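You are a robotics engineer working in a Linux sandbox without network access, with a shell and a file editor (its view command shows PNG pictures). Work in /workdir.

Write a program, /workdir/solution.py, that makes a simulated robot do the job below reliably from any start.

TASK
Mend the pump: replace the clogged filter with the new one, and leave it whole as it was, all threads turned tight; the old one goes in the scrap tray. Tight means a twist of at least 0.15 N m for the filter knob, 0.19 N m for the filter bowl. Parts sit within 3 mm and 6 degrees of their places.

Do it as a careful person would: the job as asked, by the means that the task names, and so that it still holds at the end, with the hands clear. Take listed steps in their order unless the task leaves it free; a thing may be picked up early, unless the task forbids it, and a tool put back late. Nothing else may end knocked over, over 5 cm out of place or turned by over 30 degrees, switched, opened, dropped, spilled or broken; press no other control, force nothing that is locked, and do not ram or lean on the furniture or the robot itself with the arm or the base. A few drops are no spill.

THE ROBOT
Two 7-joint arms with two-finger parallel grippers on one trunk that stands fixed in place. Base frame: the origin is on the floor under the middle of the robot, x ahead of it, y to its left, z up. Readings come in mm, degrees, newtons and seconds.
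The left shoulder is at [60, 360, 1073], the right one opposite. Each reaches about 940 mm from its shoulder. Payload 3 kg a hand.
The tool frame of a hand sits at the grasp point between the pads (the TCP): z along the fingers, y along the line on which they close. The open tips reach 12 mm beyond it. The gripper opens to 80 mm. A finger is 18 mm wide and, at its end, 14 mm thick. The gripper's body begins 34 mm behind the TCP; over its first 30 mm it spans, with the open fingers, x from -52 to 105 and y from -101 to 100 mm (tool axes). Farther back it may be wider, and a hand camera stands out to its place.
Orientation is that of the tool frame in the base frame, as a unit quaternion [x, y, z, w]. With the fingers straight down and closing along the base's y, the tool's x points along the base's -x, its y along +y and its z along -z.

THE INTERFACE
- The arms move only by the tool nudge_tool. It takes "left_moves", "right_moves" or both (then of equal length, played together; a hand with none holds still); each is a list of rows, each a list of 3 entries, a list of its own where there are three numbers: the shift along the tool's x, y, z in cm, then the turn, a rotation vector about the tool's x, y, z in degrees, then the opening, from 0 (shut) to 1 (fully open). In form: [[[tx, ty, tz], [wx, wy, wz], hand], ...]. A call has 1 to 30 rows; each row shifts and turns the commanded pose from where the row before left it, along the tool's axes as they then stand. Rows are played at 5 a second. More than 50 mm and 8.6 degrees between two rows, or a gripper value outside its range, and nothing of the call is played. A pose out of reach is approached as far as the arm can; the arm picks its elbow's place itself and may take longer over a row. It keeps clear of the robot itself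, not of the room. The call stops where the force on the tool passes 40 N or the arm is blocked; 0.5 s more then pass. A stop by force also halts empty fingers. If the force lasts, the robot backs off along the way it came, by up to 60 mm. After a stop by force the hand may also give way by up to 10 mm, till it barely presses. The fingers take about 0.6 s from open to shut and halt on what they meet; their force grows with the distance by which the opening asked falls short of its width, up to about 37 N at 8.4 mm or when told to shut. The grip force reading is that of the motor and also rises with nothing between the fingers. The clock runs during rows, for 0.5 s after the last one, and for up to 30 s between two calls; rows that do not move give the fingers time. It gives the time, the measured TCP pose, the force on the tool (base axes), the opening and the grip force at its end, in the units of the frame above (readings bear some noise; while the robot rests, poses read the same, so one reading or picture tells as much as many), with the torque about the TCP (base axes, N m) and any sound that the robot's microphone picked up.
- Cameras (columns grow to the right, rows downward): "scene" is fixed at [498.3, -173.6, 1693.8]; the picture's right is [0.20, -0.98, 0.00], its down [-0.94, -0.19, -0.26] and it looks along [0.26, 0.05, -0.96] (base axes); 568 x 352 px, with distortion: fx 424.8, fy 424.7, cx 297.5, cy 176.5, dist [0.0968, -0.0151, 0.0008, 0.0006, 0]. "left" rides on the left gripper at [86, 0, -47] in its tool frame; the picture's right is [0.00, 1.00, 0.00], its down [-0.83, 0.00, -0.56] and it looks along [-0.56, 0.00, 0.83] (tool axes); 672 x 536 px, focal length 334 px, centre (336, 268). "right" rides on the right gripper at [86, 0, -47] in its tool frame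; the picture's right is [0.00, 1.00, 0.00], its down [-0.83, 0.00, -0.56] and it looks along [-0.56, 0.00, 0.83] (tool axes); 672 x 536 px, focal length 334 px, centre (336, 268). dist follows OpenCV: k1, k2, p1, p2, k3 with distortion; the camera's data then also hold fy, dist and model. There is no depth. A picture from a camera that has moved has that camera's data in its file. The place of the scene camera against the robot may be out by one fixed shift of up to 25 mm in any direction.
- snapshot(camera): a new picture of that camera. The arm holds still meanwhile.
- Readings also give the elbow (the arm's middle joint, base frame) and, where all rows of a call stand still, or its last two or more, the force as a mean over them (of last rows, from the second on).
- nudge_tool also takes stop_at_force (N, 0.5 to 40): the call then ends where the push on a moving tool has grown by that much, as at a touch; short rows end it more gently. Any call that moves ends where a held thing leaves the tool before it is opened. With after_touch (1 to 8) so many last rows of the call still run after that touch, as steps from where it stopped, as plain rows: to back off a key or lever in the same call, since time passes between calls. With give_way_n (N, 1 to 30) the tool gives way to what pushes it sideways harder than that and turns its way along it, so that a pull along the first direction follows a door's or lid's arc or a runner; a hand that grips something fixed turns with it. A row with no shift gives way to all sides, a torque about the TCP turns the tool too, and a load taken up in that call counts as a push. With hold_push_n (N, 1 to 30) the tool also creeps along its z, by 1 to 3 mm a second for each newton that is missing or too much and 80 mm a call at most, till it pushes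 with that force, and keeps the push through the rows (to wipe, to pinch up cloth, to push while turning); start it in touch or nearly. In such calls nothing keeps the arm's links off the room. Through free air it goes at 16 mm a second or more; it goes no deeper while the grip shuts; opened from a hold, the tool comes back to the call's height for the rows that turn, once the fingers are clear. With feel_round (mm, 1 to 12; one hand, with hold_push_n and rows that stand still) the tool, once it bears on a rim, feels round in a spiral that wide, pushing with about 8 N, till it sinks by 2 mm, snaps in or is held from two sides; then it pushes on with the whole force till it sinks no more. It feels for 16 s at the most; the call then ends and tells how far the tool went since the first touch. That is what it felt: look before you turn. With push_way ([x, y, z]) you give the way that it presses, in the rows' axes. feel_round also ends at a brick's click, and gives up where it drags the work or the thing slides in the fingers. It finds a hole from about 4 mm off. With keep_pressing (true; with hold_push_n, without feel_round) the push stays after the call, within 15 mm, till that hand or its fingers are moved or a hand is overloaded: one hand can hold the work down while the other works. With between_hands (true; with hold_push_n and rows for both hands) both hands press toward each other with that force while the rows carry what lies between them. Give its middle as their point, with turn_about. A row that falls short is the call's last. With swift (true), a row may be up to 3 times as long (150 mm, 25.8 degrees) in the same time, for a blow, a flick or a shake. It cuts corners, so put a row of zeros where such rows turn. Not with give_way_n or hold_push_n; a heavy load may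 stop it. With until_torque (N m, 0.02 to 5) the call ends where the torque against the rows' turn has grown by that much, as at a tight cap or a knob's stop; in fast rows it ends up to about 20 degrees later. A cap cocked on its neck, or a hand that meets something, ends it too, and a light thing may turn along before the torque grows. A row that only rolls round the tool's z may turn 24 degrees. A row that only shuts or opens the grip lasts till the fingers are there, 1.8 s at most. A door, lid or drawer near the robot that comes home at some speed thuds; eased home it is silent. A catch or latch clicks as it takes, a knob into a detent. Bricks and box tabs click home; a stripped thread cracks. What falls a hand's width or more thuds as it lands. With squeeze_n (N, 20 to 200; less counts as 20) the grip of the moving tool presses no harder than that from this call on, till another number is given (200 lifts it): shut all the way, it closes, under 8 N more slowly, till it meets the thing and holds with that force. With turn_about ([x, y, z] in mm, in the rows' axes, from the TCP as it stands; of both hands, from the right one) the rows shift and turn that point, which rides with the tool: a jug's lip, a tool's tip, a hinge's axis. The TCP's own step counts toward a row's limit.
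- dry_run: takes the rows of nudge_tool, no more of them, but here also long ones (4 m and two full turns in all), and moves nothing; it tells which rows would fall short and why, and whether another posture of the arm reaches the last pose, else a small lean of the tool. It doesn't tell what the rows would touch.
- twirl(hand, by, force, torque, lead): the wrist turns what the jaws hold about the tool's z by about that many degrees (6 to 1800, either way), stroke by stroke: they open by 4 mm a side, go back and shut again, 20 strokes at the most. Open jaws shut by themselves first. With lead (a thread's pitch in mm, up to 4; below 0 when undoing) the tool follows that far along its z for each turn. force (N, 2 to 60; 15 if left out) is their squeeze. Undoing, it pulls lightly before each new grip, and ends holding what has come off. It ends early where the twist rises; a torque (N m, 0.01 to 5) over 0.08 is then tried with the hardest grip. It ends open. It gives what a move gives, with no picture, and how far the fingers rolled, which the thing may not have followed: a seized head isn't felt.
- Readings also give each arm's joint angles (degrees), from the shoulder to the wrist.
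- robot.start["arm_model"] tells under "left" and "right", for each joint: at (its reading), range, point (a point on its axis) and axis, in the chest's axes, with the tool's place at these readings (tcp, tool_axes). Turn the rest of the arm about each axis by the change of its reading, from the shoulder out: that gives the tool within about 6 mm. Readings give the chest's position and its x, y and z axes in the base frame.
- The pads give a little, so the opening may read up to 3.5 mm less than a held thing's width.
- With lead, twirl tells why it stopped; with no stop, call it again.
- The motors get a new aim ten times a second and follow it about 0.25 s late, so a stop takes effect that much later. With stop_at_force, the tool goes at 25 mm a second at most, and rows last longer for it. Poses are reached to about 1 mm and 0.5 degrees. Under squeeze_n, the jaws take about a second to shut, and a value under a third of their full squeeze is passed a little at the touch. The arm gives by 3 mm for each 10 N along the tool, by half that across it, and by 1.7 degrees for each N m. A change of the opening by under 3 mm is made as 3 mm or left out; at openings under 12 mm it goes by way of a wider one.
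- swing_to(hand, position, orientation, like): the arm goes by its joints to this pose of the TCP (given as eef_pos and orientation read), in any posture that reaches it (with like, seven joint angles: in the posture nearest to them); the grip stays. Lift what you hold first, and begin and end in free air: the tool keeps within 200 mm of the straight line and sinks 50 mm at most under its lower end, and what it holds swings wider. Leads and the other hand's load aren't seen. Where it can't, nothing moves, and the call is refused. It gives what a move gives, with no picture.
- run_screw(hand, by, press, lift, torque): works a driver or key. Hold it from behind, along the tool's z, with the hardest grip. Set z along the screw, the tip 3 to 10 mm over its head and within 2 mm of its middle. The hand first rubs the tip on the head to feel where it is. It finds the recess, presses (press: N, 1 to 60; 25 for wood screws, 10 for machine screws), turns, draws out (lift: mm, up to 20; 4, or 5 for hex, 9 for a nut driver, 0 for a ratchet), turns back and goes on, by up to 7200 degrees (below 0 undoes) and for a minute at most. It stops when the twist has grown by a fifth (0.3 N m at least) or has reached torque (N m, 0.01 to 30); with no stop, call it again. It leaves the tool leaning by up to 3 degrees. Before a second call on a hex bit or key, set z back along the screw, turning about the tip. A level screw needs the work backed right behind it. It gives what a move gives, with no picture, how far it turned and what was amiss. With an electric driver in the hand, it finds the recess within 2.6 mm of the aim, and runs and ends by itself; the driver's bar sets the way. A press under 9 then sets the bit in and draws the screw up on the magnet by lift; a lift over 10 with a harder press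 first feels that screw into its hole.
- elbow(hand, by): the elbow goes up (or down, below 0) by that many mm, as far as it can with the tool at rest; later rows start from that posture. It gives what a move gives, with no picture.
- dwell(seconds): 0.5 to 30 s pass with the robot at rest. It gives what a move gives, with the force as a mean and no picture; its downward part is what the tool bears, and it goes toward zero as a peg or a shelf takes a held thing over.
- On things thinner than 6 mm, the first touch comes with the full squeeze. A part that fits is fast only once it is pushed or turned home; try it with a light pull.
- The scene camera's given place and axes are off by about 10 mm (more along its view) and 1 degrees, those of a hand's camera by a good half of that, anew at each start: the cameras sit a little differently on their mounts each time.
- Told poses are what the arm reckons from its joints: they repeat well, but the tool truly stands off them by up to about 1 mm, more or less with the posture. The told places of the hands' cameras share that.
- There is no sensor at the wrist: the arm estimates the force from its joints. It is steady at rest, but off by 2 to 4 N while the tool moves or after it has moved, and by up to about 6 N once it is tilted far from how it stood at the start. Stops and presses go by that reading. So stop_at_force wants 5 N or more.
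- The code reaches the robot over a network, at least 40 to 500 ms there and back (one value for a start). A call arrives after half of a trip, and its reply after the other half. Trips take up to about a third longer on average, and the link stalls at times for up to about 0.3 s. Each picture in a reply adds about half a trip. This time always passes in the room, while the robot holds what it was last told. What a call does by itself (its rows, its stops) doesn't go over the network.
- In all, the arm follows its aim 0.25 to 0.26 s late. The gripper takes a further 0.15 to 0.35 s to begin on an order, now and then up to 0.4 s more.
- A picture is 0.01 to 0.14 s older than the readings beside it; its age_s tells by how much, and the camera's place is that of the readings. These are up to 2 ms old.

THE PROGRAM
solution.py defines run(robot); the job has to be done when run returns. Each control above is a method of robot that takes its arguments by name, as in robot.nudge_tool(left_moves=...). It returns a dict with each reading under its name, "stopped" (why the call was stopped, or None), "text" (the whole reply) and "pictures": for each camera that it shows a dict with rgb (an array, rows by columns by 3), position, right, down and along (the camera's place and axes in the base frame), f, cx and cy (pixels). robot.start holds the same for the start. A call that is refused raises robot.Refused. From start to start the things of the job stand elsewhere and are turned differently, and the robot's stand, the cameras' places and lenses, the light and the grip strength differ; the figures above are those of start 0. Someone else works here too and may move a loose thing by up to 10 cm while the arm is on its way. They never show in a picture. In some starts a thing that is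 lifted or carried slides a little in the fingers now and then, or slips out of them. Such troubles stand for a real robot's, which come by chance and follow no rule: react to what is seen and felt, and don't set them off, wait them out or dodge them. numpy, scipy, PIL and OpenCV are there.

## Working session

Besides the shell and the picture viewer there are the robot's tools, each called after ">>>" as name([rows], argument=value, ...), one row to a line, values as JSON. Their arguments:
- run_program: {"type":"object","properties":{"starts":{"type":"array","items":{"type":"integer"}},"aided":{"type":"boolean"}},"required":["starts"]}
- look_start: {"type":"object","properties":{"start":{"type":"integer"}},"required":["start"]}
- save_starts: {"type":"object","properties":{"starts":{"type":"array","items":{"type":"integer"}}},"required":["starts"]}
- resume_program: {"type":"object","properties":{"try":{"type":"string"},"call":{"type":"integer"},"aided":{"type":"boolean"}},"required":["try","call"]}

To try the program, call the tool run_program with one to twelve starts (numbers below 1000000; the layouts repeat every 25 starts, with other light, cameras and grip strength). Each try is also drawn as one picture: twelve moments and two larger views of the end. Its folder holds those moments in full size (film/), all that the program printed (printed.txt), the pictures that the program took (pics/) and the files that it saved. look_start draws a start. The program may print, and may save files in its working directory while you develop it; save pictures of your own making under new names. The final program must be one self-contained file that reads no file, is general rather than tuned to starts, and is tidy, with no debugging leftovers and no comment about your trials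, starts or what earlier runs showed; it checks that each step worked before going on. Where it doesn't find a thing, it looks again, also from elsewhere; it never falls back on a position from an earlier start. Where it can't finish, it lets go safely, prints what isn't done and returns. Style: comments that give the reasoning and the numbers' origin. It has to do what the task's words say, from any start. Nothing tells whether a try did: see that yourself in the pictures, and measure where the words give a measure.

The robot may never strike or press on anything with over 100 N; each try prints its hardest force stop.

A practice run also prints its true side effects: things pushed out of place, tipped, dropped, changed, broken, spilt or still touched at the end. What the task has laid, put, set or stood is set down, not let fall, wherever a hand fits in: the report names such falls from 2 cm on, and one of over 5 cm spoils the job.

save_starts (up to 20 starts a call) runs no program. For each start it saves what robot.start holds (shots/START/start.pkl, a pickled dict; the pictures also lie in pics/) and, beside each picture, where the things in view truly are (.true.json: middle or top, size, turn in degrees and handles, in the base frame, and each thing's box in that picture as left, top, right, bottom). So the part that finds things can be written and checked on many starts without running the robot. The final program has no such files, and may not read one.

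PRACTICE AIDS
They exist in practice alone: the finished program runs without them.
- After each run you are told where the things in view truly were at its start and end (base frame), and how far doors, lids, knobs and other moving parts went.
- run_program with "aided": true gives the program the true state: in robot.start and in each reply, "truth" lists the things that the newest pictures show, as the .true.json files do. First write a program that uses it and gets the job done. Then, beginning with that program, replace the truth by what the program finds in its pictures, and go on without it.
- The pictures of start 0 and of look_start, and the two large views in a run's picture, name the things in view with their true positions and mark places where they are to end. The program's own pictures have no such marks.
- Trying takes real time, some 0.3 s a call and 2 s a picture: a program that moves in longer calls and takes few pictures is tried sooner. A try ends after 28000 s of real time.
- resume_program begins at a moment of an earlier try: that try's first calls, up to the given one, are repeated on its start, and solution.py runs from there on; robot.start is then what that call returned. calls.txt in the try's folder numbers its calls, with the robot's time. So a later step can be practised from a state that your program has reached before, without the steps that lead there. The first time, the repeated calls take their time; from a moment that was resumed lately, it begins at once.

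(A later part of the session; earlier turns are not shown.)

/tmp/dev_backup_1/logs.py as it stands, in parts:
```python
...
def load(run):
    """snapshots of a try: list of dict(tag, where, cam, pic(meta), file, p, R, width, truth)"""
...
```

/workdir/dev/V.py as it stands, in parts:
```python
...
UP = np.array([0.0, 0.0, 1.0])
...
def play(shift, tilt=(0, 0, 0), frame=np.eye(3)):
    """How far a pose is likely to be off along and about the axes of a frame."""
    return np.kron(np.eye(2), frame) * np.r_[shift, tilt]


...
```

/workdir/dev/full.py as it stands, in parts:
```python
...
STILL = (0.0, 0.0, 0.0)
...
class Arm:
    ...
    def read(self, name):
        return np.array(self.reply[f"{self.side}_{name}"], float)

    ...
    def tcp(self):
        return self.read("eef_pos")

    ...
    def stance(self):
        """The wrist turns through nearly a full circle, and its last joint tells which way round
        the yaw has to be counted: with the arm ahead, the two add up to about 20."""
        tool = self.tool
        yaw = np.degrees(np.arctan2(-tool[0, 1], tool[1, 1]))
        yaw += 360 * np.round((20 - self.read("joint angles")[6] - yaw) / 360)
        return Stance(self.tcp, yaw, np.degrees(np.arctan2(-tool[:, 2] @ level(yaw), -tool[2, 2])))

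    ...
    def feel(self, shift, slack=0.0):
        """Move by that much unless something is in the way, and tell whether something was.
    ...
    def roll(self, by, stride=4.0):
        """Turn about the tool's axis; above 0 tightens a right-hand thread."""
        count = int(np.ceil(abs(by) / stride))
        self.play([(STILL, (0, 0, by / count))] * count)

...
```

```bash
cd /workdir && python3 dev/trace.py runs/023_start24 30 62 -f; cat dev/trace.py; cat dev/log_tail.py; cat dev/res.py; cat dev/x_break.py
```

```text
30 nudge go<straddle<unscrew<take_off t=63 p=[ 795.5 -166.8  901.8] y=-0 l=0 w=76.6 F=[ 0.   0.1 -0.7] Tz=-0.15
31 nudge go<straddle<unscrew<take_off t=64 p=[ 795.1 -165.6  900.5] y=-0 l=0 w=76.6 F=[ 0.8  0.  -0.1] Tz=-0.15
32 nudge feel<take<straddle<unscrew<take_off t=67 p=[ 795.7 -166.2  863.3] y=-0 l=0 w=76.6 F=[0.6 0.1 0. ] Tz=-0.18
33 nudge go<take<straddle<unscrew<take_off t=68 p=[ 794.6 -166.3  863.2] y=-0 l=0 w=76.6 F=[ 0.7 -1.1 -0.1] Tz=-0.21
34 nudge jaws<take<straddle<unscrew<take_off t=70 p=[ 794.7 -165.9  863.5] y=0 l=0 w=54.8 F=[ 1.3  1.9 -0.7] Tz=-0.21
35 nudge roll<unscrew<take_off t=73 p=[ 794.5 -166.3  863.8] y=40 l=0 w=54.8 F=[0.3 1.7 0.7] Tz=-0.09
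36 twirl twirl<unscrew<take_off t=149 p=[ 794.3 -166.3  871.3] y=64 l=0 w=69.9 F=[ 0.4 -0.7  0.8] Tz=-0.16
37 nudge jaws<twirl<unscrew<take_off t=150 p=[ 794.3 -166.3  871.4] y=64 l=0 w=72.8 F=[ 0.6 -0.8  0.9] Tz=-0.17
38 nudge go<rise<over<visit_stem<straddle<unscrew<take_off t=152 p=[ 794.9 -166.   929.6] y=64 l=0 w=72.8 F=[ 0.5 -1.3 -0.4] Tz=0.03
39 nudge go<over<visit_stem<straddle<unscrew<take_off t=154 p=[ 795.  -166.7  931.3] y=0 l=0 w=72.8 F=[0.6 0.  0.7] Tz=-0.17
40 snaps visit_stem<straddle<unscrew<take_off foot=[ 795.2 -166.2  740.1] P[806,-135,802]y-112 N[792,-389,764] K[793,-168,861] B[793,-168,850] O[793,-168,834]
41 nudge go<straddle<unscrew<take_off t=156 p=[ 792.8 -168.   906.6] y=0 l=1 w=76.8 F=[ 0.4 -0.6  0.9] Tz=-0.01
42 nudge go<straddle<unscrew<take_off t=158 p=[ 793.7 -168.3  907.5] y=-0 l=0 w=76.8 F=[ 0.8  0.2 -0.5] Tz=-0.09
43 nudge feel<take<straddle<unscrew<take_off t=160 p=[ 793.8 -168.1  870.3] y=-0 l=0 w=76.8 F=[-1.2 -0.5  1. ] Tz=-0.04
44 nudge go<take<straddle<unscrew<take_off t=161 p=[ 793.9 -168.6  869.6] y=0 l=0 w=76.8 F=[ 0.  -0.6  0.1] Tz=-0.06
45 nudge go<take<straddle<unscrew<take_off t=162 p=[ 793.  -168.5  870.2] y=0 l=0 w=76.8 F=[0.8 0.1 0.4] Tz=-0.11
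46 nudge jaws<take<straddle<unscrew<take_off t=164 p=[ 792.8 -167.6  869.9] y=0 l=0 w=54.5 F=[0.4 2.6 0.3] Tz=-0.09
47 nudge feel<draw_off<unscrew<take_off t=166 p=[ 792.8 -167.6  869.9] y=0 l=0 w=54.5 F=[0.6 2.  0.6] Tz=-0.04 STOP stopped in row 3 (right hand): the force on the tool changed
48 nudge feel<draw_off<unscrew<take_off t=167 p=[ 792.8 -167.6  869.9] y=0 l=0 w=54.5 F=[-0.7  1.9  2.8] Tz=-0.06
49 nudge feel<draw_off<unscrew<take_off t=168 p=[ 792.7 -168.1  870.7] y=0 l=0 w=54.5 F=[-0.2 -0.2  1.9] Tz=-0.06 STOP stopped in row 4 (right hand): the force on the tool changed
50 nudge jaws<let_go<draw_off<unscrew<take_off t=170 p=[ 792.8 -168.   869.7] y=0 l=0 w=72.5 F=[0.4 0.4 0.5] Tz=0.02
51 nudge go<rise<over<visit_stem<straddle<unscrew<take_off t=171 p=[ 793.  -168.   930.6] y=0 l=0 w=72.5 F=[ 0.1  0.  -0.3] Tz=-0.21
52 nudge go<over<visit_stem<straddle<unscrew<take_off t=172 p=[ 792.9 -168.   930.6] y=0 l=0 w=72.5 F=[-0.1  0.3 -0.1] Tz=-0.23
53 snaps visit_stem<straddle<unscrew<take_off foot=[ 793.4 -168.2  740.1] P[806,-135,802]y-112 N[792,-389,764] K[793,-168,861] B[793,-168,850] O[793,-168,834]
54 nudge go<straddle<unscrew<take_off t=174 p=[ 793.5 -168.6  907.7] y=-0 l=0 w=76.3 F=[0.8 0.5 1.4] Tz=-0.22
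55 nudge feel<take<straddle<unscrew<take_off t=177 p=[ 793.4 -168.9  869.8] y=-0 l=0 w=76.3 F=[0.5 0.3 1.8] Tz=-0.14
56 nudge go<take<straddle<unscrew<take_off t=178 p=[ 793.3 -168.5  869.6] y=0 l=0 w=76.3 F=[-0.7  0.4  1. ] Tz=-0.13
57 nudge jaws<take<straddle<unscrew<take_off t=180 p=[ 793.3 -168.   869.9] y=0 l=0 w=54.2 F=[0.6 2.8 1.3] Tz=-0.13
58 twirl twirl<unscrew<take_off t=197 p=[ 800.3 -162.6  877.6] y=-140 l=1 w=53.9 F=[-0.7 -1.  -0.2] Tz=-0.23 STOP it has come off its thread and is still held
59 nudge jaws<twirl<unscrew<take_off t=198 p=[ 800.2 -162.6  877.5] y=-140 l=1 w=53.9 F=[-0.4 -0.8 -0.4] Tz=-0.24
60 nudge feel<draw_off<unscrew<take_off t=199 p=[ 800.3 -162.4  889.5] y=-140 l=0 w=53.9 F=[-1.  -0.2 -1.2] Tz=-0.17
61 nudge go<rise<draw_off<unscrew<take_off t=201 p=[ 800.2 -163.   940.8] y=-140 l=0 w=53.9 F=[ 0.5  0.2 -0.4] Tz=-0.14
62 dry x1 OK
import pickle,sys,numpy as np
from scipy.spatial.transform import Rotation as Rot
np.set_printoptions(precision=1,suppress=True,linewidth=200)
run=sys.argv[1]; A=[x for x in sys.argv if x!='-f']; a=int(A[2]) if len(A)>2 else 0; b=int(A[3]) if len(A)>3 else 10**9
log=pickle.load(open(f'{run}/log.pkl','rb'))
prev=None;dry=0
for i,(name,kw,rep) in enumerate(log):
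    if i<a or i>b: continue
    if name=='dry_run':
        dry+=1; ok='every row is in reach' in rep['text']
        if ok: print(i,'dry x%d'%dry,'OK'); dry=0
        continue
    if dry: print('   dry x%d all fail'%dry); dry=0
    tag=kw.get('_tag','')
    s=f"{i} {name[:5]} {tag[:70]}"
    if 'right_eef_pos' in rep:
        R=Rot.from_quat(rep['right_orientation']).as_matrix()
        yaw=np.degrees(np.arctan2(-R[0,1],R[1,1])); tilt=np.degrees(np.arccos(min(1,-R[2,2])))
        s+=f" t={rep['clock']:.0f} p={np.array(rep['right_eef_pos'])} y={yaw:.0f} l={tilt:.0f} w={rep['right_width']:.1f}"
    if 'right_wrist_force' in rep and '-f' in sys.argv: s+=f" F={np.array(rep['right_wrist_force'])} Tz={rep['right_torque'][2]}"
    if name=='snapshot':
        T={t['name']:t for t in rep.get('truth') or []}
        j=kw.get('_job') or {}
        s+=' foot=%s'%j.get('foot')
        for k,n in (('vacuum therapy pump','P'),('filter','N'),('filter knob','K'),('filter bowl','B'),('clogged filter','O')):
            if k in T: s+=' %s%s%s'%(n,[int(x) for x in T[k]['centre']],('y%d'%T[k]['yaw'] if n=='P' else '')+('t%d'%T[k]['tilt'] if T[k]['tilt'] else ''))
        s=s.replace(', ',',')
    if rep.get('stopped'): s+=' STOP '+rep['stopped'][:60]
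    print(s)


# ---- development harness ----
import pickle as _pickle, sys as _sys, time as _time
_INJECT = globals().get('_INJECT')
class _Logged:
    def __init__(self, robot):
        self._r = robot; self.start = robot.start; self.Refused = robot.Refused
        self.log = [('start', {}, self._strip(robot.start))]
    @staticmethod
    def _strip(rep):
        out = {k: v for k, v in rep.items() if k != 'pictures'}
        out['pictures'] = {c: {k: v for k, v in p.items() if k != 'rgb'} for c, p in rep.get('pictures', {}).items()}
        return out
    def __getattr__(self, name):
        def call(**kw):
            f = _sys._getframe(1); names = []; job = None
            while f is not None and f.f_code.co_name not in ('run',):
                names.append(f.f_code.co_name); me = f.f_locals.get('self')
                if type(me).__name__ == 'Job': job = me
                f = f.f_back
            rep = getattr(self._r, name)(**kw)
            if _INJECT: rep = _INJECT(self._r, name, kw, rep, job, names) or rep
            kw = dict(kw); kw['_where'] = '<'.join(names); kw['_tag'] = '<'.join(n for n in names if n not in ('call', 'play', 'look', 'attempt')); kw['_cpu'] = _time.process_time()
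            if job is not None:
                kw['_job'] = dict(foot=None if job.foot is None else job.foot.copy(), heading=job.heading, tray=job.tray, mount=job.arm.mount.copy(), part=job.part and job.part.name,
                                  held=job.held and tuple(job.held), places={p.name: tuple(v) for p, v in job.places.items()})
            self.log.append((name, kw, self._strip(rep)))
            return rep
        return call
_run = run
def run(robot):
    w = _Logged(robot)
    try:
        _run(w)
    finally:
        _pickle.dump(w.log, open('log.pkl', 'wb'))
"""res.py run call script -> solution.py that restores the Job's state at that call and runs script's body(job, robot)"""
import sys,pickle,numpy as np,subprocess
run,call,script=sys.argv[1],int(sys.argv[2]),sys.argv[3]
log=pickle.load(open(f'/workdir/runs/{run}/log.pkl','rb'))
j=log[call+1][1]['_job']
def L(x): return None if x is None else np.array(x).tolist()
code=f'''

def _restore(robot):
    job = Job(robot); P = {{p.name: p for p in (KNOB, BOWL, NEW, OLD)}}
    job.foot = np.array({L(j['foot'])}); job.heading = {j['heading']}; job.arm.mount[:] = {L(j['mount'])}
    tray = {L(j['tray'])}; job.tray = None if tray is None else np.array(tray)
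    job.places = {{P[k]: Pose(np.array(v[0]), np.array(v[1])) for k, v in {({k:L(v) for k,v in j['places'].items()})}.items()}}
    job.part = P.get({j['part']!r}); held = {L(j['held'])}
    job.held = held and Pose(np.array(held[0]), np.array(held[1]))
    job.arm.opening = 0.0 if job.part else job.arm.width
    return job

def run(robot):
    body(_restore(robot), robot)
'''
subprocess.run(['/workdir/dev/mk.sh'])
open('/workdir/solution.py','w').write(open('/workdir/dev/full.py').read()+code+open(script).read()+open('/workdir/dev/log_tail.py').read())
print('built from',log[call][1].get('_tag'))

def run(robot):
    arm = Arm(robot, "right")
    w = float(arm.read("width")); arm.opening = w
    print("start", arm.tcp, w, arm.stance.yaw)
    def series(tag, by, n):
        out = []
        for _ in range(n):
            arm.roll(by); out.append(arm.read("torque")[2])
        print(tag, by, np.round(out, 2).tolist(), "yaw", round(arm.stance.yaw, 1), "w", arm.read("width"))
    series("free", 2.5, 6); series("free", -2.5, 12); series("free", 2.5, 6)
    arm.jaws(0); print("shut", arm.read("torque")[2], arm.read("wrist_force"))
    series("undo", -2.5, 24)
    series("redo", 2.5, 34)
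    series("undo", -2.5, 24)
```

```bash
cd /workdir && python3 - <<'E'
import pickle,glob
log=pickle.load(open('runs/023_start24/log.pkl','rb'))
for i in (36,47,49,58):
    n,kw,rep=log[i]
    print(i,n,{k:v for k,v in kw.items() if not k.startswith('_') and 'moves' not in k}); print(rep['text'][:1500]); print()
E
cat runs/023_start24/printed.txt; ls runs/023_start24
```

```text
36 twirl {'hand': 'right', 'by': -1800, 'force': 18, 'lead': -3.0}
clock: 148.6
left_eef_pos: [430.1, 379.5, 1099.9]
left_orientation: [0.0, 1.0, 0.0, 0.0]
left_wrist_force: [2.0, -0.6, 1.3]
left_mean force: [2.01, -0.71, 1.27]
left_torque: [0.06, 0.24, -0.01]
left_width: 80.0
left_grasp_force: 0.0
left_joint angles: [14.7, -34.3, -15.7, 146.1, -9.5, 67.5, 5.3]
left_elbow: [-43.0, 410.0, 1379.1]
right_eef_pos: [794.3, -166.3, 871.3]
right_orientation: [-0.533, 0.846, -0.001, -0.004]
right_wrist_force: [0.4, -0.7, 0.8]
right_mean force: [-0.02, -0.59, 0.92]
right_torque: [0.17, 0.15, -0.16]
right_width: 69.9
right_grasp_force: 0.1
right_joint angles: [8.5, 52.5, 9.6, 68.3, -9.2, 60.4, -45.4]
right_elbow: [355.2, -301.9, 1201.2]
chest position: [-0.1, 0.0, 1073.0]
chest axes: [[1.0, 0.0, 0.0], [0.0, 1.0, 0.0], [0.0, 0.0, 1.0]]
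fingers rolled: -804.0
strokes: 7

47 nudge_tool {'stop_at_force': 7}
clock: 165.8
left_eef_pos: [430.2, 379.6, 1099.8]
left_orientation: [0.0, 1.0, 0.0, 0.0]
left_wrist_force: [1.4, -0.9, 0.8]
left_torque: [0.1, 0.19, 0.04]
left_width: 80.0
left_grasp_force: 0.1
left_joint angles: [14.7, -34.3, -15.7, 146.1, -9.5, 67.5, 5.3]
left_elbow: [-43.0, 410.0, 1379.1]
right_eef_pos: [792.8, -167.6, 869.9]
right_orientation: [-0.002, 1.0, 0.002, 0.001]
right_wrist_force: [0.6, 2.0, 0.6]
right_torque: [0.08, 0.01, -0.04]
right_width: 54.5
right_grasp_force: 32.9
right_joint angles: [14.7, 51.3, -0.1, 70.0, 0.3, 58.6, 14.3]
right_elbow: [348.9, -283.9, 1206.1]
right joints allow a turn about the tool's z of: [120.0, -240.0]
chest position: [0.0, 0.0, 1073.0]
chest axes: [[1.0, 0.0, -0.0001], [0.0, 1.0, 0.0], [0.0001, 0.0, 1.0]]
stopped in row 3 (right hand): the force on the tool changed by as much as was asked; the commanded pose now lies on the row's line, as far along as the tool got

49 nudge_tool {'stop_at_force': 7}
clock: 168.2
left_eef_pos: [430.1, 379.5, 1099.9]
left_orientation: [0.0, 1.0, 0.0, 0.0]
left_wrist_force: [1.3, -1.0, 0.2]
left_torque: [0.07, 0.18, 0.03]
left_width: 80.0
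left_grasp_force: 0.0
left_joint angles: [14.7, -34.3, -15.7, 146.1, -9.5, 67.5, 5.3]
left_elbow: [-43.0, 410.0, 1379.1]
right_eef_pos: [792.7, -168.1, 870.7]
right_orientation: [-0.002, 1.0, -0.003, 0.0]
right_wrist_force: [-0.2, -0.2, 1.9]
right_torque: [0.03, 0.05, -0.06]
right_width: 54.5
right_grasp_force: 32.3
right_joint angles: [15.0, 51.4, -0.4, 69.7, -0.2, 59.0, 14.7]
right_elbow: [348.0, -283.0, 1206.1]
right joints allow a turn about the tool's z of: [120.0, -240.0]
chest position: [-0.2, 0.0, 1073.0]
chest axes: [[1.0, 0.0, 0.0001], [0.0, 1.0, 0.0], [-0.0001, 0.0, 1.0]]
stopped in row 4 (right hand): the force on the tool changed by as much as was asked; the commanded pose now lies on the row's line, as far along as the tool got

58 twirl {'hand': 'right', 'by': -1800, 'force': 18, 'lead': -3.0}
clock: 196.6
left_eef_pos: [430.2, 379.5, 1099.9]
left_orientation: [0.0, 1.0, 0.0, 0.0]
left_wrist_force: [2.0, -1.0, -0.4]
left_torque: [0.08, 0.24, 0.06]
left_width: 80.0
left_grasp_force: 0.0
left_joint angles: [14.7, -34.3, -15.6, 146.1, -9.5, 67.5, 5.3]
left_elbow: [-43.0, 410.0, 1379.1]
right_eef_pos: [800.3, -162.6, 877.6]
right_orientation: [0.939, 0.343, 0.003, -0.005]
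right_wrist_force: [-0.7, -1.0, -0.2]
right_torque: [0.16, -0.02, -0.23]
right_width: 53.9
right_grasp_force: 29.8
right_joint angles: [-6.6, 58.7, 35.2, 65.0, -32.2, 65.2, -191.8]
right_elbow: [367.9, -347.9, 1180.1]
chest position: [-0.1, 0.0, 1073.0]
chest axes: [[1.0, 0.0, 0.0], [0.0, 1.0, 0.0], [0.0, 0.0, 1.0]]
fingers rolled: -221.0
strokes: 3
stopped: it has come off its thread and is still held

Trying to screw the knob on tight: the knob does not get tight.
The knob took a twist of 0.26 N m.
The bowl took a twist of 0.39 N m.
Done: the filter is changed, and knob and bowl are tight.
calls.txt
film
film.png
log.pkl
pics
printed.txt
solution.py
```

```bash
cd /workdir && python3 - <<'E'
import pickle,glob,re,numpy as np
for r in sorted(glob.glob('runs/02[13]_*')+glob.glob('runs/018_*')):
    log=pickle.load(open(r+'/log.pkl','rb'))
    print(r)
    lastP=None
    for i,(n,kw,rep) in enumerate(log):
        if n=='snapshot':
            T={t['name']:t for t in rep.get('truth') or []}
            if 'vacuum therapy pump' in T:
                p=T['vacuum therapy pump']; cur=(round(p['centre'][0]),round(p['centre'][1]),round(p['yaw']))
                if cur!=lastP: print('     pump',i,cur); lastP=cur
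        if n=='twirl':
            prev=[l for l in log[:i] if 'right_eef_pos' in l[2]][-1][2]
            d=np.array(rep['right_eef_pos'])-np.array(prev['right_eef_pos'])
            m=re.search(r'[^\n]*roll[^\n]*',rep['text'])
            print('  ',i,kw['_job']['part'],kw['by'],kw['lead'],'dt',round(rep['clock']-prev['clock']),'d',d.round(1),'|',rep['stopped'],'|',m and m.group(0)[:100])
E
```

```text
runs/018_start0
     pump 3 (723, -132, -118)
   32 None -1800 -3.0 dt 50 d [-0.3 -0.7 10.7] | it has come off its thread and is still held | fingers rolled: -730.0
   56 None -1800 -1.0 dt 66 d [-0.2 -0.3  3.8] | None | fingers rolled: -910.0
   66 None -1800 -1.0 dt 66 d [-0.1  0.4  3.9] | None | fingers rolled: -950.0
   77 None -1800 -1.0 dt 23 d [-1.2  0.1  7. ] | it has come off its thread and is still held | fingers rolled: -410.0
   181 None 1800 1.0 dt 64 d [-0.8  0.  -4.3] | None | fingers rolled: 1010.0
     pump 185 (722, -132, -118)
   190 None 1800 1.0 dt 65 d [-0.3  0.6 -2.7] | None | fingers rolled: 1010.0
   203 None 1800 1.0 dt 25 d [ 0.1 -0.2 -0.6] | the twist at the wrist rose to the torque asked for | fingers rolled: 164.0
     pump 215 (722, -133, -118)
     pump 270 (722, -134, -117)
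   297 None 1800 3.0 dt 60 d [-0.3  0.4 -6. ] | the twist at the wrist rose to the torque asked for | fingers rolled: 704.0
     pump 309 (721, -134, -118)
     pump 324 (722, -134, -118)
runs/018_start3
     pump 3 (832, -134, -78)
   33 None -1800 -3.0 dt 50 d [-2.1 -2.1 11.4] | it has come off its thread and is still held | fingers rolled: -710.0
     pump 47 (832, -135, -78)
   59 None -1800 -1.0 dt 66 d [-0.9 -0.9  2.1] | None | fingers rolled: -890.0
     pump 63 (831, -135, -79)
   70 None -1800 -1.0 dt 68 d [-1.3 -0.3  2.6] | None | fingers rolled: -930.0
     pump 74 (831, -136, -79)
   81 None -1800 -1.0 dt 23 d [-0.9  0.   6.8] | it has come off its thread and is still held | fingers rolled: -390.0
   228 None 1800 1.0 dt 64 d [ 0.2 -0.3 -3.2] | None | fingers rolled: 990.0
   239 None 1800 1.0 dt 63 d [ 1.4  0.3 -1.7] | None | fingers rolled: 990.0
   251 None 1800 1.0 dt 26 d [ 0.2 -0.2 -0.7] | the twist at the wrist rose to the torque asked for | fingers rolled: 196.0
   312 None 1800 3.0 dt 60 d [-2.  -1.4 -5.1] | the twist at the wrist rose to the torque asked for | fingers rolled: 710.0
     pump 324 (830, -137, -81)
runs/021_start1
     pump 3 (720, -186, -106)
   32 None -1800 -3.0 dt 50 d [-0.1  0.1  9.9] | it has come off its thread and is still held | fingers rolled: -730.0
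     pump 44 (719, -186, -106)
   54 None -1800 -1.0 dt 66 d [-0.4 -0.1  2.2] | None | fingers rolled: -910.0
     pump 58 (719, -187, -106)
   64 None -1800 -1.0 dt 66 d [-0.5  0.   2.3] | None | fingers rolled: -950.0
     pump 68 (719, -187, -105)
   73 None -1800 -1.0 dt 22 d [-0.9  0.2  5.7] | it has come off its thread and is still held | fingers rolled: -410.0
   191 None 1800 1.0 dt 63 d [ 0.  -0.3 -1.3] | None | fingers rolled: 1010.0
   210 None 1800 1.0 dt 64 d [-0.3 -0.7 -2.2] | None | fingers rolled: 1010.0
     pump 222 (718, -187, -105)
   229 None 1800 1.0 dt 24 d [ 0.2 -0.1  0.5] | the twist at the wrist rose to the torque asked for | fingers rolled: 140.0
     pump 279 (719, -187, -105)
   284 None 1800 3.0 dt 59 d [-1.1 -0.4 -5.7] | the twist at the wrist rose to the torque asked for | fingers rolled: 704.0
     pump 296 (718, -187, -105)
runs/021_start15
     pump 3 (656, -222, -121)
   32 None -1800 -3.0 dt 49 d [ 0.4 -0.1 12.2] | it has come off its thread and is still held | fingers rolled: -730.0
   54 None -1800 -1.0 dt 65 d [0.7 1.3 2.7] | None | fingers rolled: -920.0
     pump 59 (655, -222, -121)
   64 None -1800 -1.0 dt 65 d [ 0.1 -0.3  2.5] | None | fingers rolled: -960.0
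   76 None -1800 -1.0 dt 23 d [-0.4 -0.5  5.7] | it has come off its thread and is still held | fingers rolled: -420.0
   176 None 1800 1.0 dt 63 d [ 0.1  0.  -2.4] | None | fingers rolled: 1020.0
   193 None 1800 1.0 dt 64 d [-0.3  0.  -3.4] | None | fingers rolled: 1020.0
   210 None 1800 1.0 dt 26 d [ 0.2 -0.1 -0.8] | the twist at the wrist rose to the torque asked for | fingers rolled: 145.0
   264 None 1800 3.0 dt 59 d [ 0.1  0.  -4.7] | the twist at the wrist rose to the torque asked for | fingers rolled: 689.0
     pump 276 (654, -222, -121)
     pump 287 (655, -222, -122)
runs/021_start16
     pump 3 (716, -137, -31)
   33 None -1800 -3.0 dt 64 d [-0.3  0.  11.8] | it has come off its thread and is still held | fingers rolled: -910.0
   53 None -1800 -1.0 dt 66 d [-0.6 -0.4  1.9] | None | fingers rolled: -910.0
   62 None -1800 -1.0 dt 67 d [ 0.2 -0.1  2.6] | None | fingers rolled: -950.0
   71 None -1800 -1.0 dt 23 d [ 0.  -0.1  6.5] | it has come off its thread and is still held | fingers rolled: -410.0
     pump 160 (716, -137, -32)
   165 None 1800 1.0 dt 63 d [ 0.2 -0.2 -2.5] | None | fingers rolled: 1000.0
   188 None 1800 1.0 dt 64 d [ 0.4 -0.3 -1.9] | None | fingers rolled: 1000.0
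     pump 200 (717, -137, -32)
   206 None 1800 1.0 dt 25 d [ 0.4 -0.2 -0.5] | the twist at the wrist rose to the torque asked for | fingers rolled: 154.0
   271 None 1800 3.0 dt 59 d [ 0.6  0.3 -5.3] | the twist at the wrist rose to the torque asked for | fingers rolled: 695.0
     pump 299 (717, -137, -33)
runs/021_start17
     pump 3 (745, -132, -45)
   35 None -1800 -3.0 dt 74 d [-0.3  0.8  6.8] | None | fingers rolled: -803.0
     pump 39 (746, -130, -42)
   65 None -1800 -1.0 dt 64 d [-0.6 -0.6  3.8] | None | fingers rolled: -900.0
   76 None -1800 -1.0 dt 66 d [-0.4 -0.3  2.5] | None | fingers rolled: -940.0
   87 None -1800 -1.0 dt 22 d [-1.2 -0.1  6.4] | it has come off its thread and is still held | fingers rolled: -400.0
runs/021_start18
     pump 3 (684, -120, -131)
   33 None -1800 -3.0 dt 50 d [ 0.5  0.2 11. ] | it has come off its thread and is still held | fingers rolled: -740.0
   54 None -1800 -1.0 dt 67 d [-0.2 -0.8  2.7] | None | fingers rolled: -920.0
   64 None -1800 -1.0 dt 66 d [-0.1  0.1  2.8] | None | fingers rolled: -960.0
   73 None -1800 -1.0 dt 24 d [-0.1 -0.3  7. ] | it has come off its thread and is still held | fingers rolled: -420.0
     pump 239 (684, -120, -132)
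   246 None 1800 1.0 dt 64 d [ 0.3 -0.1 -3.1] | None | fingers rolled: 1010.0
   263 None 1800 1.0 dt 64 d [ 0.6 -0.8 -2.9] | None | fingers rolled: 1010.0
   280 None 1800 1.0 dt 25 d [ 0.2  0.3 -0.5] | the twist at the wrist rose to the torque asked for | fingers rolled: 138.0
   331 None 1800 3.0 dt 59 d [-0.4 -0.3 -6.5] | the twist at the wrist rose to the torque asked for | fingers rolled: 705.0
runs/021_start9
     pump 3 (735, -146, -80)
   33 None -1800 -3.0 dt 79 d [ 4.3 -7.9  6.5] | it turns too hard, or the strokes slip, at about 0.71 N m | fingers rolled: -773.0
     pump 37 (737, -140, -73)
   58 None -1800 -3.0 dt 9 d [0.1 0.  6.5] | it has come off its thread and is still held | fingers rolled: -230.0
     pump 79 (737, -141, -73)
     pump 92 (737, -141, -74)
   97 None -1800 -3.0 dt 9 d [0.3 0.8 5.8] | it has come off its thread and is still held | fingers rolled: -230.0
   117 None -1800 -1.0 dt 67 d [-0.3  0.   2.5] | None | fingers rolled: -910.0
   126 None -1800 -1.0 dt 67 d [-0.4  0.   2.7] | None | fingers rolled: -950.0
     pump 143 (736, -141, -74)
   148 None -1800 -1.0 dt 23 d [-0.3  0.2  5.6] | it has come off its thread and is still held | fingers rolled: -410.0
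     pump 248 (737, -141, -74)
   255 None 1800 1.0 dt 64 d [-0.2  0.2 -3.2] | None | fingers rolled: 1000.0
   274 None 1800 1.0 dt 64 d [-0.2 -0.5 -3.5] | None | fingers rolled: 1000.0
     pump 286 (737, -142, -74)
   291 None 1800 1.0 dt 27 d [ 0.4  0.3 -0.2] | the twist at the wrist rose to the torque asked for | fingers rolled: 169.0
   354 None 1800 3.0 dt 60 d [ 0.4  0.3 -6. ] | the twist at the wrist rose to the torque asked for | fingers rolled: 695.0
     pump 379 (737, -142, -75)
runs/023_start17
     pump 3 (745, -132, -45)
   34 None -1800 -3.0 dt 50 d [-0.4 -0.3 11.5] | it has come off its thread and is still held | fingers rolled: -730.0
   55 None -1800 -1.0 dt 65 d [0.1 0.2 3.3] | None | fingers rolled: -910.0
   65 None -1800 -1.0 dt 66 d [-0.3 -0.3  3.6] | None | fingers rolled: -940.0
     pump 80 (744, -132, -45)
   87 None -1800 -1.0 dt 24 d [-0.2 -0.5  6.2] | it has come off its thread and is still held | fingers rolled: -410.0
     pump 211 (744, -133, -45)
   218 None 1800 1.0 dt 62 d [ 0.1 -0.7 -3. ] | None | fingers rolled: 1000.0
     pump 230 (744, -133, -46)
   238 None 1800 1.0 dt 63 d [-0.9 -0.1 -3.5] | None | fingers rolled: 1000.0
   257 None 1800 1.0 dt 24 d [-0.9 -0.5 -0.8] | the twist at the wrist rose to the torque asked for | fingers rolled: 161.0
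   314 None 1800 3.0 dt 58 d [-0.8  0.  -4.8] | the twist at the wrist rose to the torque asked for | fingers rolled: 694.0
runs/023_start19
     pump 3 (764, -116, -85)
   38 None -1800 -3.0 dt 50 d [-1.2  0.  11. ] | it has come off its thread and is still held | fingers rolled: -730.0
   60 None -1800 -1.0 dt 65 d [-0.7 -0.1  4. ] | None | fingers rolled: -910.0
   69 None -1800 -1.0 dt 67 d [-0.8 -0.2  2.9] | None | fingers rolled: -950.0
   80 None -1800 -1.0 dt 23 d [-0.1  0.2  6.6] | it has come off its thread and is still held | fingers rolled: -410.0
     pump 162 (763, -117, -85)
   167 None 1800 1.0 dt 65 d [-0.3  0.8 -1.9] | None | fingers rolled: 1000.0
   184 None 1800 1.0 dt 64 d [-0.1  0.1 -1.7] | None | fingers rolled: 1000.0
   203 None 1800 1.0 dt 25 d [-0.1  0.5 -0.5] | the twist at the wrist rose to the torque asked for | fingers rolled: 154.0
   252 None 1800 3.0 dt 59 d [-0.4  0.3 -4.9] | the twist at the wrist rose to the torque asked for | fingers rolled: 695.0
runs/023_start2
     pump 3 (684, -138, -91)
   35 None -1800 -3.0 dt 50 d [ 0.1 -0.4 11.1] | it has come off its thread and is still held | fingers rolled: -730.0
   56 None -1800 -1.0 dt 66 d [0.5 0.2 3.2] | None | fingers rolled: -920.0
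   66 None -1800 -1.0 dt 66 d [0.  0.  2.3] | None | fingers rolled: -950.0
   91 None -1800 -1.0 dt 23 d [0.8 0.2 5.6] | it has come off its thread and is still held | fingers rolled: -420.0
     pump 166 (683, -138, -91)
   171 None 1800 1.0 dt 64 d [ 0.   0.1 -3.3] | None | fingers rolled: 1010.0
   191 None 1800 1.0 dt 64 d [ 0.7  0.2 -3.1] | None | fingers rolled: 1010.0
   209 None 1800 1.0 dt 25 d [ 0.6 -0.3 -0.6] | the twist at the wrist rose to the torque asked for | fingers rolled: 139.0
   261 None 1800 3.0 dt 59 d [ 0.1 -0.6 -6. ] | the twist at the wrist rose to the torque asked for | fingers rolled: 704.0
     pump 273 (684, -139, -91)
runs/023_start20
     pump 3 (728, -140, -101)
   35 None -1800 -3.0 dt 52 d [-0.4 -0.3 10.7] | it has come off its thread and is still held | fingers rolled: -730.0
   55 None -1800 -1.0 dt 66 d [-0.2 -0.2  1.9] | None | fingers rolled: -910.0
   64 None -1800 -1.0 dt 68 d [ 0.5 -0.1  2.7] | None | fingers rolled: -950.0
   74 None -1800 -1.0 dt 23 d [ 0.3 -0.7  6.5] | it has come off its thread and is still held | fingers rolled: -410.0
   153 None 1800 1.0 dt 65 d [ 0.6 -0.2 -3.3] | None | fingers rolled: 1010.0
   172 None 1800 1.0 dt 65 d [ 0.4  0.1 -3.6] | None | fingers rolled: 1010.0
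   190 None 1800 1.0 dt 25 d [ 0.4 -0.1  0.1] | the twist at the wrist rose to the torque asked for | fingers rolled: 139.0
   240 None 1800 3.0 dt 60 d [-0.5 -0.3 -6.3] | the twist at the wrist rose to the torque asked for | fingers rolled: 704.0
runs/023_start21
     pump 3 (756, -142, -106)
   33 None -1800 -3.0 dt 49 d [-0.1  0.6 12. ] | it has come off its thread and is still held | fingers rolled: -730.0
   54 None -1800 -1.0 dt 65 d [-0.4 -0.1  3.5] | None | fingers rolled: -910.0
     pump 58 (755, -142, -106)
   63 None -1800 -1.0 dt 66 d [ 1.1 -0.6  2.3] | None | fingers rolled: -950.0
   73 None -1800 -1.0 dt 23 d [0.  0.4 5.9] | it has come off its thread and is still held | fingers rolled: -410.0
     pump 87 (755, -143, -106)
   167 None 1800 1.0 dt 62 d [ 0.1  0.2 -1.1] | None | fingers rolled: 1000.0
   184 None 1800 1.0 dt 64 d [ 0.3  0.2 -1.3] | None | fingers rolled: 1000.0
   203 None 1800 1.0 dt 25 d [ 0.4 -0.3 -0.5] | the twist at the wrist rose to the torque asked for | fingers rolled: 154.0
   259 None 1800 3.0 dt 58 d [ 0.5  0.2 -5.7] | the twist at the wrist rose to the torque asked for | fingers rolled: 694.0
     pump 287 (755, -143, -108)
runs/023_start22
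     pump 3 (764, -120, -115)
   36 None -1800 -3.0 dt 52 d [-0.9 -0.7  9.8] | it has come off its thread and is still held | fingers rolled: -730.0
   59 None -1800 -1.0 dt 68 d [0.1 0.3 2.4] | None | fingers rolled: -910.0
     pump 63 (763, -120, -115)
   68 None -1800 -1.0 dt 68 d [0.6 0.1 2.3] | None | fingers rolled: -950.0
   77 None -1800 -1.0 dt 23 d [-0.5  0.4  6.2] | it has come off its thread and is still held | fingers rolled: -410.0
   168 None 1800 1.0 dt 67 d [-0.3 -0.3 -2.5] | None | fingers rolled: 1000.0
   185 None 1800 1.0 dt 65 d [-0.1  0.3 -2.3] | None | fingers rolled: 1000.0
   203 None 1800 1.0 dt 25 d [ 0.2  0.2 -0.6] | the twist at the wrist rose to the torque asked for | fingers rolled: 154.0
     pump 246 (763, -121, -115)
   251 None 1800 3.0 dt 62 d [-0.1  0.5 -5.9] | the twist at the wrist rose to the torque asked for | fingers rolled: 695.0
runs/023_start23
     pump 3 (765, -113, -90)
   35 None -1800 -3.0 dt 50 d [ 0.4  0.7 10.2] | it has come off its thread and is still held | fingers rolled: -730.0
   56 None -1800 -1.0 dt 66 d [0.1 0.1 2.8] | None | fingers rolled: -910.0
     pump 60 (765, -113, -91)
   67 None -1800 -1.0 dt 67 d [-0.4 -0.1  2.9] | None | fingers rolled: -950.0
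     pump 71 (765, -114, -91)
   89 None -1800 -1.0 dt 23 d [-0.2 -0.2  5.9] | it has come off its thread and is still held | fingers rolled: -410.0
   183 None 1800 1.0 dt 64 d [ 0.9  0.2 -1.9] | None | fingers rolled: 1000.0
   201 None 1800 1.0 dt 64 d [ 0.4  0.1 -0.1] | None | fingers rolled: 1000.0
   218 None 1800 1.0 dt 25 d [-0.2 -0.6 -0.3] | the twist at the wrist rose to the torque asked for | fingers rolled: 154.0
   267 None 1800 3.0 dt 59 d [ 0.2  0.2 -4.9] | the twist at the wrist rose to the torque asked for | fingers rolled: 694.0
runs/023_start24
     pump 3 (810, -133, -114)
   36 None -1800 -3.0 dt 76 d [-0.2  0.   7.5] | None | fingers rolled: -804.0
     pump 40 (806, -135, -112)
   58 None -1800 -3.0 dt 16 d [7.  5.4 7.7] | it has come off its thread and is still held | fingers rolled: -221.0
     pump 73 (789, -129, -80)
   81 None -1800 -1.0 dt 66 d [-0.4 -0.6  3. ] | None | fingers rolled: -900.0
     pump 85 (789, -130, -80)
   90 None -1800 -1.0 dt 67 d [-0.4  0.   2.5] | None | fingers rolled: -940.0
   100 None -1800 -1.0 dt 23 d [0.4 0.3 6.3] | it has come off its thread and is still held | fingers rolled: -400.0
   184 None 1800 1.0 dt 64 d [-0.6  0.1 -2.9] | None | fingers rolled: 1000.0
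   203 None 1800 1.0 dt 63 d [-0.2  0.3 -2.4] | None | fingers rolled: 990.0
   220 None 1800 1.0 dt 26 d [ 0.4 -0.1 -0.4] | the twist at the wrist rose to the torque asked for | fingers rolled: 155.0
     pump 271 (789, -131, -80)
   278 None 1800 1.0 dt 12 d [-0.2 -0.1 -0.2] | the twist at the wrist rose to the torque asked for | fingers rolled: 2.0
   350 None 1800 3.0 dt 59 d [-0.6 -0.4 -6.7] | the twist at the wrist rose to the torque asked for | fingers rolled: 694.0
     pump 376 (790, -130, -82)
```

```bash
cd /workdir && python3 - <<'E'
import pickle,glob
log=pickle.load(open('runs/023_start24/log.pkl','rb'))
for i in (29,40,53,73):
    n,kw,rep=log[i]
    print(i,n)
    for t in rep.get('truth') or []:
        if t['name'] in ('filter bowl','vacuum therapy pump'): print('   ',{k:v for k,v in t.items()})
E
cat > dev/x_jam.py <<'E'
def body(job, robot):
    arm = job.arm
    def series(tag, by, n, lift=0.0):
        out = []
        for _ in range(n):
            arm.play([((0,0,-lift),(0,0,by))]); out.append((float(arm.read("torque")[2]), float(arm.read("wrist_force")[2])))
        print(tag, by, [o[0] for o in out], [o[1] for o in out], "yaw", round(arm.stance.yaw, 1), "w", arm.read("width"), arm.tcp)
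        rep = robot.snapshot(camera="right")
        for t in rep["truth"]:
            if t["name"] in ("filter bowl", "vacuum therapy pump"): print("    ", t["name"], t["centre"], t["yaw"], t["tilt"])
    series("undo", -3, 10)
    series("undo", -3, 10)
    series("undo", -3, 10)
    series("undo", -3, 10, 0.1)
    print("feel", arm.feel(12*UP), arm.tcp)
E
python3 dev/res.py 023_start24 46 dev/x_jam.py
```

```text
29 snapshot
    {'name': 'vacuum therapy pump', 'centre': [810.0, -133.0, 802.0], 'size': [180.0, 110.0, 124.0], 'yaw': -114.0, 'tilt': 0, 'foot_top_z': [740.0, 864.0]}
    {'name': 'filter bowl', 'centre': [795.0, -166.0, 844.0], 'size': [55.0, 55.0, 75.0], 'yaw': -114.0, 'tilt': 0, 'foot_top_z': [806.0, 881.0]}
40 snapshot
    {'name': 'vacuum therapy pump', 'centre': [806.0, -135.0, 802.0], 'size': [180.0, 110.0, 124.0], 'yaw': -112.0, 'tilt': 0, 'foot_top_z': [740.0, 864.0]}
    {'name': 'filter bowl', 'centre': [793.0, -168.0, 850.0], 'size': [55.0, 55.0, 75.0], 'yaw': -28.0, 'tilt': 0, 'foot_top_z': [812.0, 887.0]}
53 snapshot
    {'name': 'vacuum therapy pump', 'centre': [806.0, -135.0, 802.0], 'size': [180.0, 110.0, 124.0], 'yaw': -112.0, 'tilt': 0, 'foot_top_z': [740.0, 864.0]}
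    {'name': 'filter bowl', 'centre': [793.0, -168.0, 850.0], 'size': [55.0, 55.0, 75.0], 'yaw': -30.0, 'tilt': 0, 'foot_top_z': [812.0, 887.0]}
73 snapshot
    {'name': 'vacuum therapy pump', 'centre': [789.0, -129.0, 802.0], 'size': [180.0, 110.0, 124.0], 'yaw': -80.0, 'tilt': 0, 'foot_top_z': [740.0, 864.0]}
    {'name': 'filter bowl', 'centre': [689.0, -101.0, 777.0], 'size': [55.0, 55.0, 75.0], 'yaw': -59.0, 'tilt': 0, 'foot_top_z': [740.0, 815.0]}
built from jaws<take<straddle<unscrew<take_off
```

>>> resume_program(try="023_start24", call=46, aided=true)

```text
start 24: the program ran to its end; ended at 209 s after 47 calls; force stops 0; side effects: vf bowl is still touched; picture: runs/024_start24/film.png
truly, at the start (base frame, mm): vacuum therapy pump middle [810.0, -133.0, 802.0], turned -114.0 degrees; filter middle [792.0, -389.0, 764.0], turned -79.0 degrees; filter knob middle [795.0, -166.0, 861.0], turned -114.0 degrees; filter bowl middle [795.0, -166.0, 844.0], turned -114.0 degrees; clogged filter middle [795.0, -166.0, 834.0], turned -114.0 degrees; scrap top [772.0, 79.0, 744.0], turned -82.0 degrees; scrap tray middle [772.0, 79.0, 754.0], turned -82.0 degrees
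truly, at the end (base frame, mm): vacuum therapy pump middle [757.0, -165.0, 802.0], turned -6.0 degrees; filter middle [792.0, -389.0, 764.0], turned -79.0 degrees; filter knob middle [792.0, -169.0, 861.0], turned -6.0 degrees; filter bowl middle [792.0, -169.0, 850.0], turned 81.0 degrees; clogged filter middle [792.0, -169.0, 834.0], turned -6.0 degrees; scrap top [772.0, 79.0, 744.0], turned -82.0 degrees; spares tray middle [840.0, -350.0, 746.0], turned -79.0 degrees; scrap tray middle [772.0, 79.0, 754.0], turned -82.0 degrees; leaflet middle [1075.0, -170.0, 873.0], turned -91.0 degrees
undo -3 [-0.12, -0.77, -0.73, -0.96, -1.06, -0.87, -0.99, -0.89, -0.66, -0.96] [-0.1, 0.6, 1.1, 0.2, 0.8, 0.8, 0.5, 0.2, -0.1, 0.3] yaw 28.6 w 54.2 [ 792.8 -167.9  870.3]
     vacuum therapy pump [796.0, -132.0, 802.0] -94.0 0
     filter bowl [793.0, -168.0, 850.0] -7.0 0
undo -3 [-0.71, -0.88, -0.81, -0.82, -1.03, -1.16, -1.09, -1.09, -1.15, -1.16] [1.5, 1.2, 0.8, 0.8, 0.7, 0.5, 0.0, 1.3, -0.1, -0.2] yaw 58.7 w 54.2 [ 792.9 -168.1  870.4]
     vacuum therapy pump [777.0, -136.0, 802.0] -65.0 0
     filter bowl [793.0, -168.0, 850.0] 22.0 0
undo -3 [-1.07, -1.25, -1.07, -1.01, -1.2, -1.15, -1.01, -1.04, -0.77, -0.74] [-0.4, 1.0, 0.7, 1.6, 0.5, 0.5, 0.4, -0.6, 0.7, 0.1] yaw 88.7 w 54.5 [ 792.  -167.4  870.3]
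     vacuum therapy pump [763.0, -147.0, 802.0] -36.0 0
     filter bowl [792.0, -168.0, 850.0] 50.0 0
undo -3 [-0.77, -0.81, -0.66, -0.86, -0.73, -0.65, -0.91, -0.79, -0.68, -0.57] [0.9, 1.1, 1.6, 0.3, 0.2, 0.0, 1.6, 0.1, 0.0, -0.2] yaw 119.2 w 54.5 [ 792.  -168.   870.1]
     vacuum therapy pump [757.0, -165.0, 802.0] -6.0 0
     filter bowl [792.0, -169.0, 850.0] 80.0 0
feel True [ 792.1 -168.1  870. ]
```

```bash
cd /workdir && cat > dev/x_jam.py <<'E'
def body(job, robot):
    arm = job.arm
    def truth():
        rep = robot.snapshot(camera="right")
        print("      ", [(t["name"][-4:], t["centre"], t["yaw"], t["tilt"]) for t in rep["truth"] if t["name"] in ("filter bowl", "vacuum therapy pump")])
    def pull(n, step):
        out = []
        for _ in range(n):
            arm.play([((0,0,-step),STILL)]); out.append((round(float(arm.tcp[2]),1), float(arm.read("wrist_force")[2])))
        print("pull", out)
    def back(n, step):
        arm.play([((0,0,step),STILL)]*n)
    z0 = arm.tcp[2]
    for k in range(8):
        pull(3, 1.0); truth()
        if arm.tcp[2] > z0 + 2.2: print("FREE", k); break
        back(3, 1.0)
        arm.roll(15); print("rolled cw", arm.stance.yaw, arm.read("torque")[2])
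E
python3 dev/res.py 023_start24 46 dev/x_jam.py
```

```text
built from jaws<take<straddle<unscrew<take_off
```

>>> resume_program(try="023_start24", call=46, aided=true)

```text
start 24: the program ran to its end; ended at 168 s after 4 calls; force stops 0; side effects: vf bowl is still touched; picture: runs/025_start24/film.png
truly, at the start (base frame, mm): vacuum therapy pump middle [810.0, -133.0, 802.0], turned -114.0 degrees; filter middle [792.0, -389.0, 764.0], turned -79.0 degrees; filter knob middle [795.0, -166.0, 861.0], turned -114.0 degrees; filter bowl middle [795.0, -166.0, 844.0], turned -114.0 degrees; clogged filter middle [795.0, -166.0, 834.0], turned -114.0 degrees; scrap top [772.0, 79.0, 744.0], turned -82.0 degrees; scrap tray middle [772.0, 79.0, 754.0], turned -82.0 degrees
truly, at the end (base frame, mm): vacuum therapy pump middle [806.0, -135.0, 802.0], turned -112.0 degrees; filter middle [792.0, -389.0, 764.0], turned -79.0 degrees; filter knob middle [793.0, -168.0, 861.0], turned -112.0 degrees; filter bowl middle [793.0, -168.0, 852.0], turned -28.0 degrees; clogged filter middle [793.0, -168.0, 834.0], turned -112.0 degrees; scrap top [772.0, 79.0, 744.0], turned -82.0 degrees; spares tray middle [840.0, -350.0, 746.0], turned -79.0 degrees; leaflet middle [1075.0, -170.0, 873.0], turned -91.0 degrees; scrap tray middle [772.0, 79.0, 754.0], turned -82.0 degrees
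pull [(870.3, 0.3), (870.9, -0.9), (873.1, -1.1)]
       [('pump', [806.0, -135.0, 802.0], -112.0, 0), ('bowl', [793.0, -168.0, 852.0], -28.0, 0)]
FREE 0
```

```bash
cd /workdir && cat > dev/x_jam.py <<'E'
def body(job, robot):
    arm = job.arm
    def truth():
        rep = robot.snapshot(camera="right")
        print("      ", [(t["name"][-4:], t["centre"], t["yaw"], t["tilt"]) for t in rep["truth"] if t["name"] in ("filter bowl", "vacuum therapy pump")])
    def st(tag, s=""): print(tag, round(float(arm.tcp[2]),1), arm.read("wrist_force"), arm.read("torque")[2], round(arm.stance.yaw), s[:40])
    z0 = arm.tcp[2]
    for k in range(3):
        s = arm.play([((0,0,-3.0),STILL)]*4, stop_at_force=7); st("feel", s)
        if not s: break
        arm.play([(STILL,STILL)]*5); st("wait")
    truth()
    # put it back, turn on by 120, then off until the torque rises
    for rnd in range(3):
        arm.feel(-14*UP, 20); st("down")
        arm.play([((0,0,0.1),(0,0,12))]*5); st("on"); truth()
        s = arm.play([((0,0,-0.1),(0,0,-12))]*20, until_torque=0.3); st("off", s); truth()
        for k in range(3):
            s = arm.play([((0,0,-3.0),STILL)]*4, stop_at_force=7); st("feel", s)
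            if not s: break
            arm.play([(STILL,STILL)]*5); st("wait")
        truth()
        if arm.stance.yaw > 60: arm.roll(arm.stance.yaw, 8)
E
python3 dev/res.py 023_start24 46 dev/x_jam.py
```

```text
built from jaws<take<straddle<unscrew<take_off
```

>>> resume_program(try="023_start24", call=46, aided=true)

```text
start 24: the program ran to its end; ended at 218 s after 29 calls; force stops 0; side effects: vf bowl is still touched; picture: runs/026_start24/film.png
truly, at the start (base frame, mm): vacuum therapy pump middle [810.0, -133.0, 802.0], turned -114.0 degrees; filter middle [792.0, -389.0, 764.0], turned -79.0 degrees; filter knob middle [795.0, -166.0, 861.0], turned -114.0 degrees; filter bowl middle [795.0, -166.0, 844.0], turned -114.0 degrees; clogged filter middle [795.0, -166.0, 834.0], turned -114.0 degrees; scrap top [772.0, 79.0, 744.0], turned -82.0 degrees; scrap tray middle [772.0, 79.0, 754.0], turned -82.0 degrees
truly, at the end (base frame, mm): vacuum therapy pump middle [806.0, -135.0, 802.0], turned -112.0 degrees; filter middle [792.0, -389.0, 764.0], turned -79.0 degrees; filter knob middle [793.0, -168.0, 861.0], turned -112.0 degrees; filter bowl middle [794.0, -168.0, 863.0], turned -30.0 degrees; clogged filter middle [793.0, -168.0, 834.0], turned -112.0 degrees; scrap top [772.0, 79.0, 744.0], turned -82.0 degrees; spares tray middle [840.0, -350.0, 746.0], turned -79.0 degrees; leaflet middle [1075.0, -170.0, 873.0], turned -91.0 degrees; scrap tray middle [772.0, 79.0, 754.0], turned -82.0 degrees
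feel 870.5 [0.2 0.9 1. ] -0.01 0 stopped in row 3 (right hand): the force
wait 870.5 [0.4 0.4 0.8] -0.03 0 
feel 870.6 [-1.7 -0.2  0.5] 0.02 0 stopped in row 3 (right hand): the force
wait 870.6 [-1.6 -0.2  0.2] 0.0 0 
feel 882.5 [ 0.9  0.3 -0.8] -0.01 0 
       [('pump', [806.0, -135.0, 802.0], -112.0, 0), ('bowl', [793.0, -168.0, 862.0], -29.0, 0)]
down 870.4 [0.3 1.2 0.6] 0.04 0 
on 869.9 [2.  2.5 0. ] -0.22 -60 
       [('pump', [806.0, -135.0, 802.0], -112.0, 0), ('bowl', [793.0, -168.0, 849.0], -90.0, 0)]
off 871.7 [ 1.8  2.  -0.9] -0.27 180 
       [('pump', [806.0, -135.0, 802.0], -112.0, 0), ('bowl', [793.0, -168.0, 851.0], 150.0, 1)]
feel 883.3 [-0.5 -0.5 -0.6] -0.31 180 
       [('pump', [806.0, -135.0, 802.0], -112.0, 0), ('bowl', [793.0, -169.0, 863.0], 150.0, 1)]
down 870.6 [-0.4 -0.2  1.1] -0.06 0 
on 869.8 [0.5 0.1 0.9] 0.1 -60 
       [('pump', [806.0, -135.0, 802.0], -112.0, 0), ('bowl', [793.0, -168.0, 849.0], -90.0, 0)]
off 870.5 [-0.4  0.1  0.1] -0.17 32 stopped in row 9 (right hand): the torqu
       [('pump', [806.0, -135.0, 802.0], -112.0, 0), ('bowl', [793.0, -168.0, 850.0], 2.0, 0)]
feel 882.2 [-0.4 -0.8 -1.5] -0.22 32 
       [('pump', [806.0, -135.0, 802.0], -112.0, 0), ('bowl', [793.0, -168.0, 861.0], 2.0, 0)]
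down 870.6 [0.5 0.5 0.8] -0.21 32 
on 870.1 [0.1 1.  0.3] -0.19 -28 
       [('pump', [806.0, -135.0, 802.0], -112.0, 0), ('bowl', [793.0, -168.0, 849.0], -58.0, 0)]
off 871.8 [ 0.6 -0.7 -0.2] -0.15 212 
       [('pump', [806.0, -135.0, 802.0], -112.0, 0), ('bowl', [793.0, -168.0, 851.0], -178.0, 0)]
feel 884.2 [ 1.1  0.  -1.5] -0.1 212 
       [('pump', [806.0, -135.0, 802.0], -112.0, 0), ('bowl', [793.0, -168.0, 863.0], -178.0, 0)]
```

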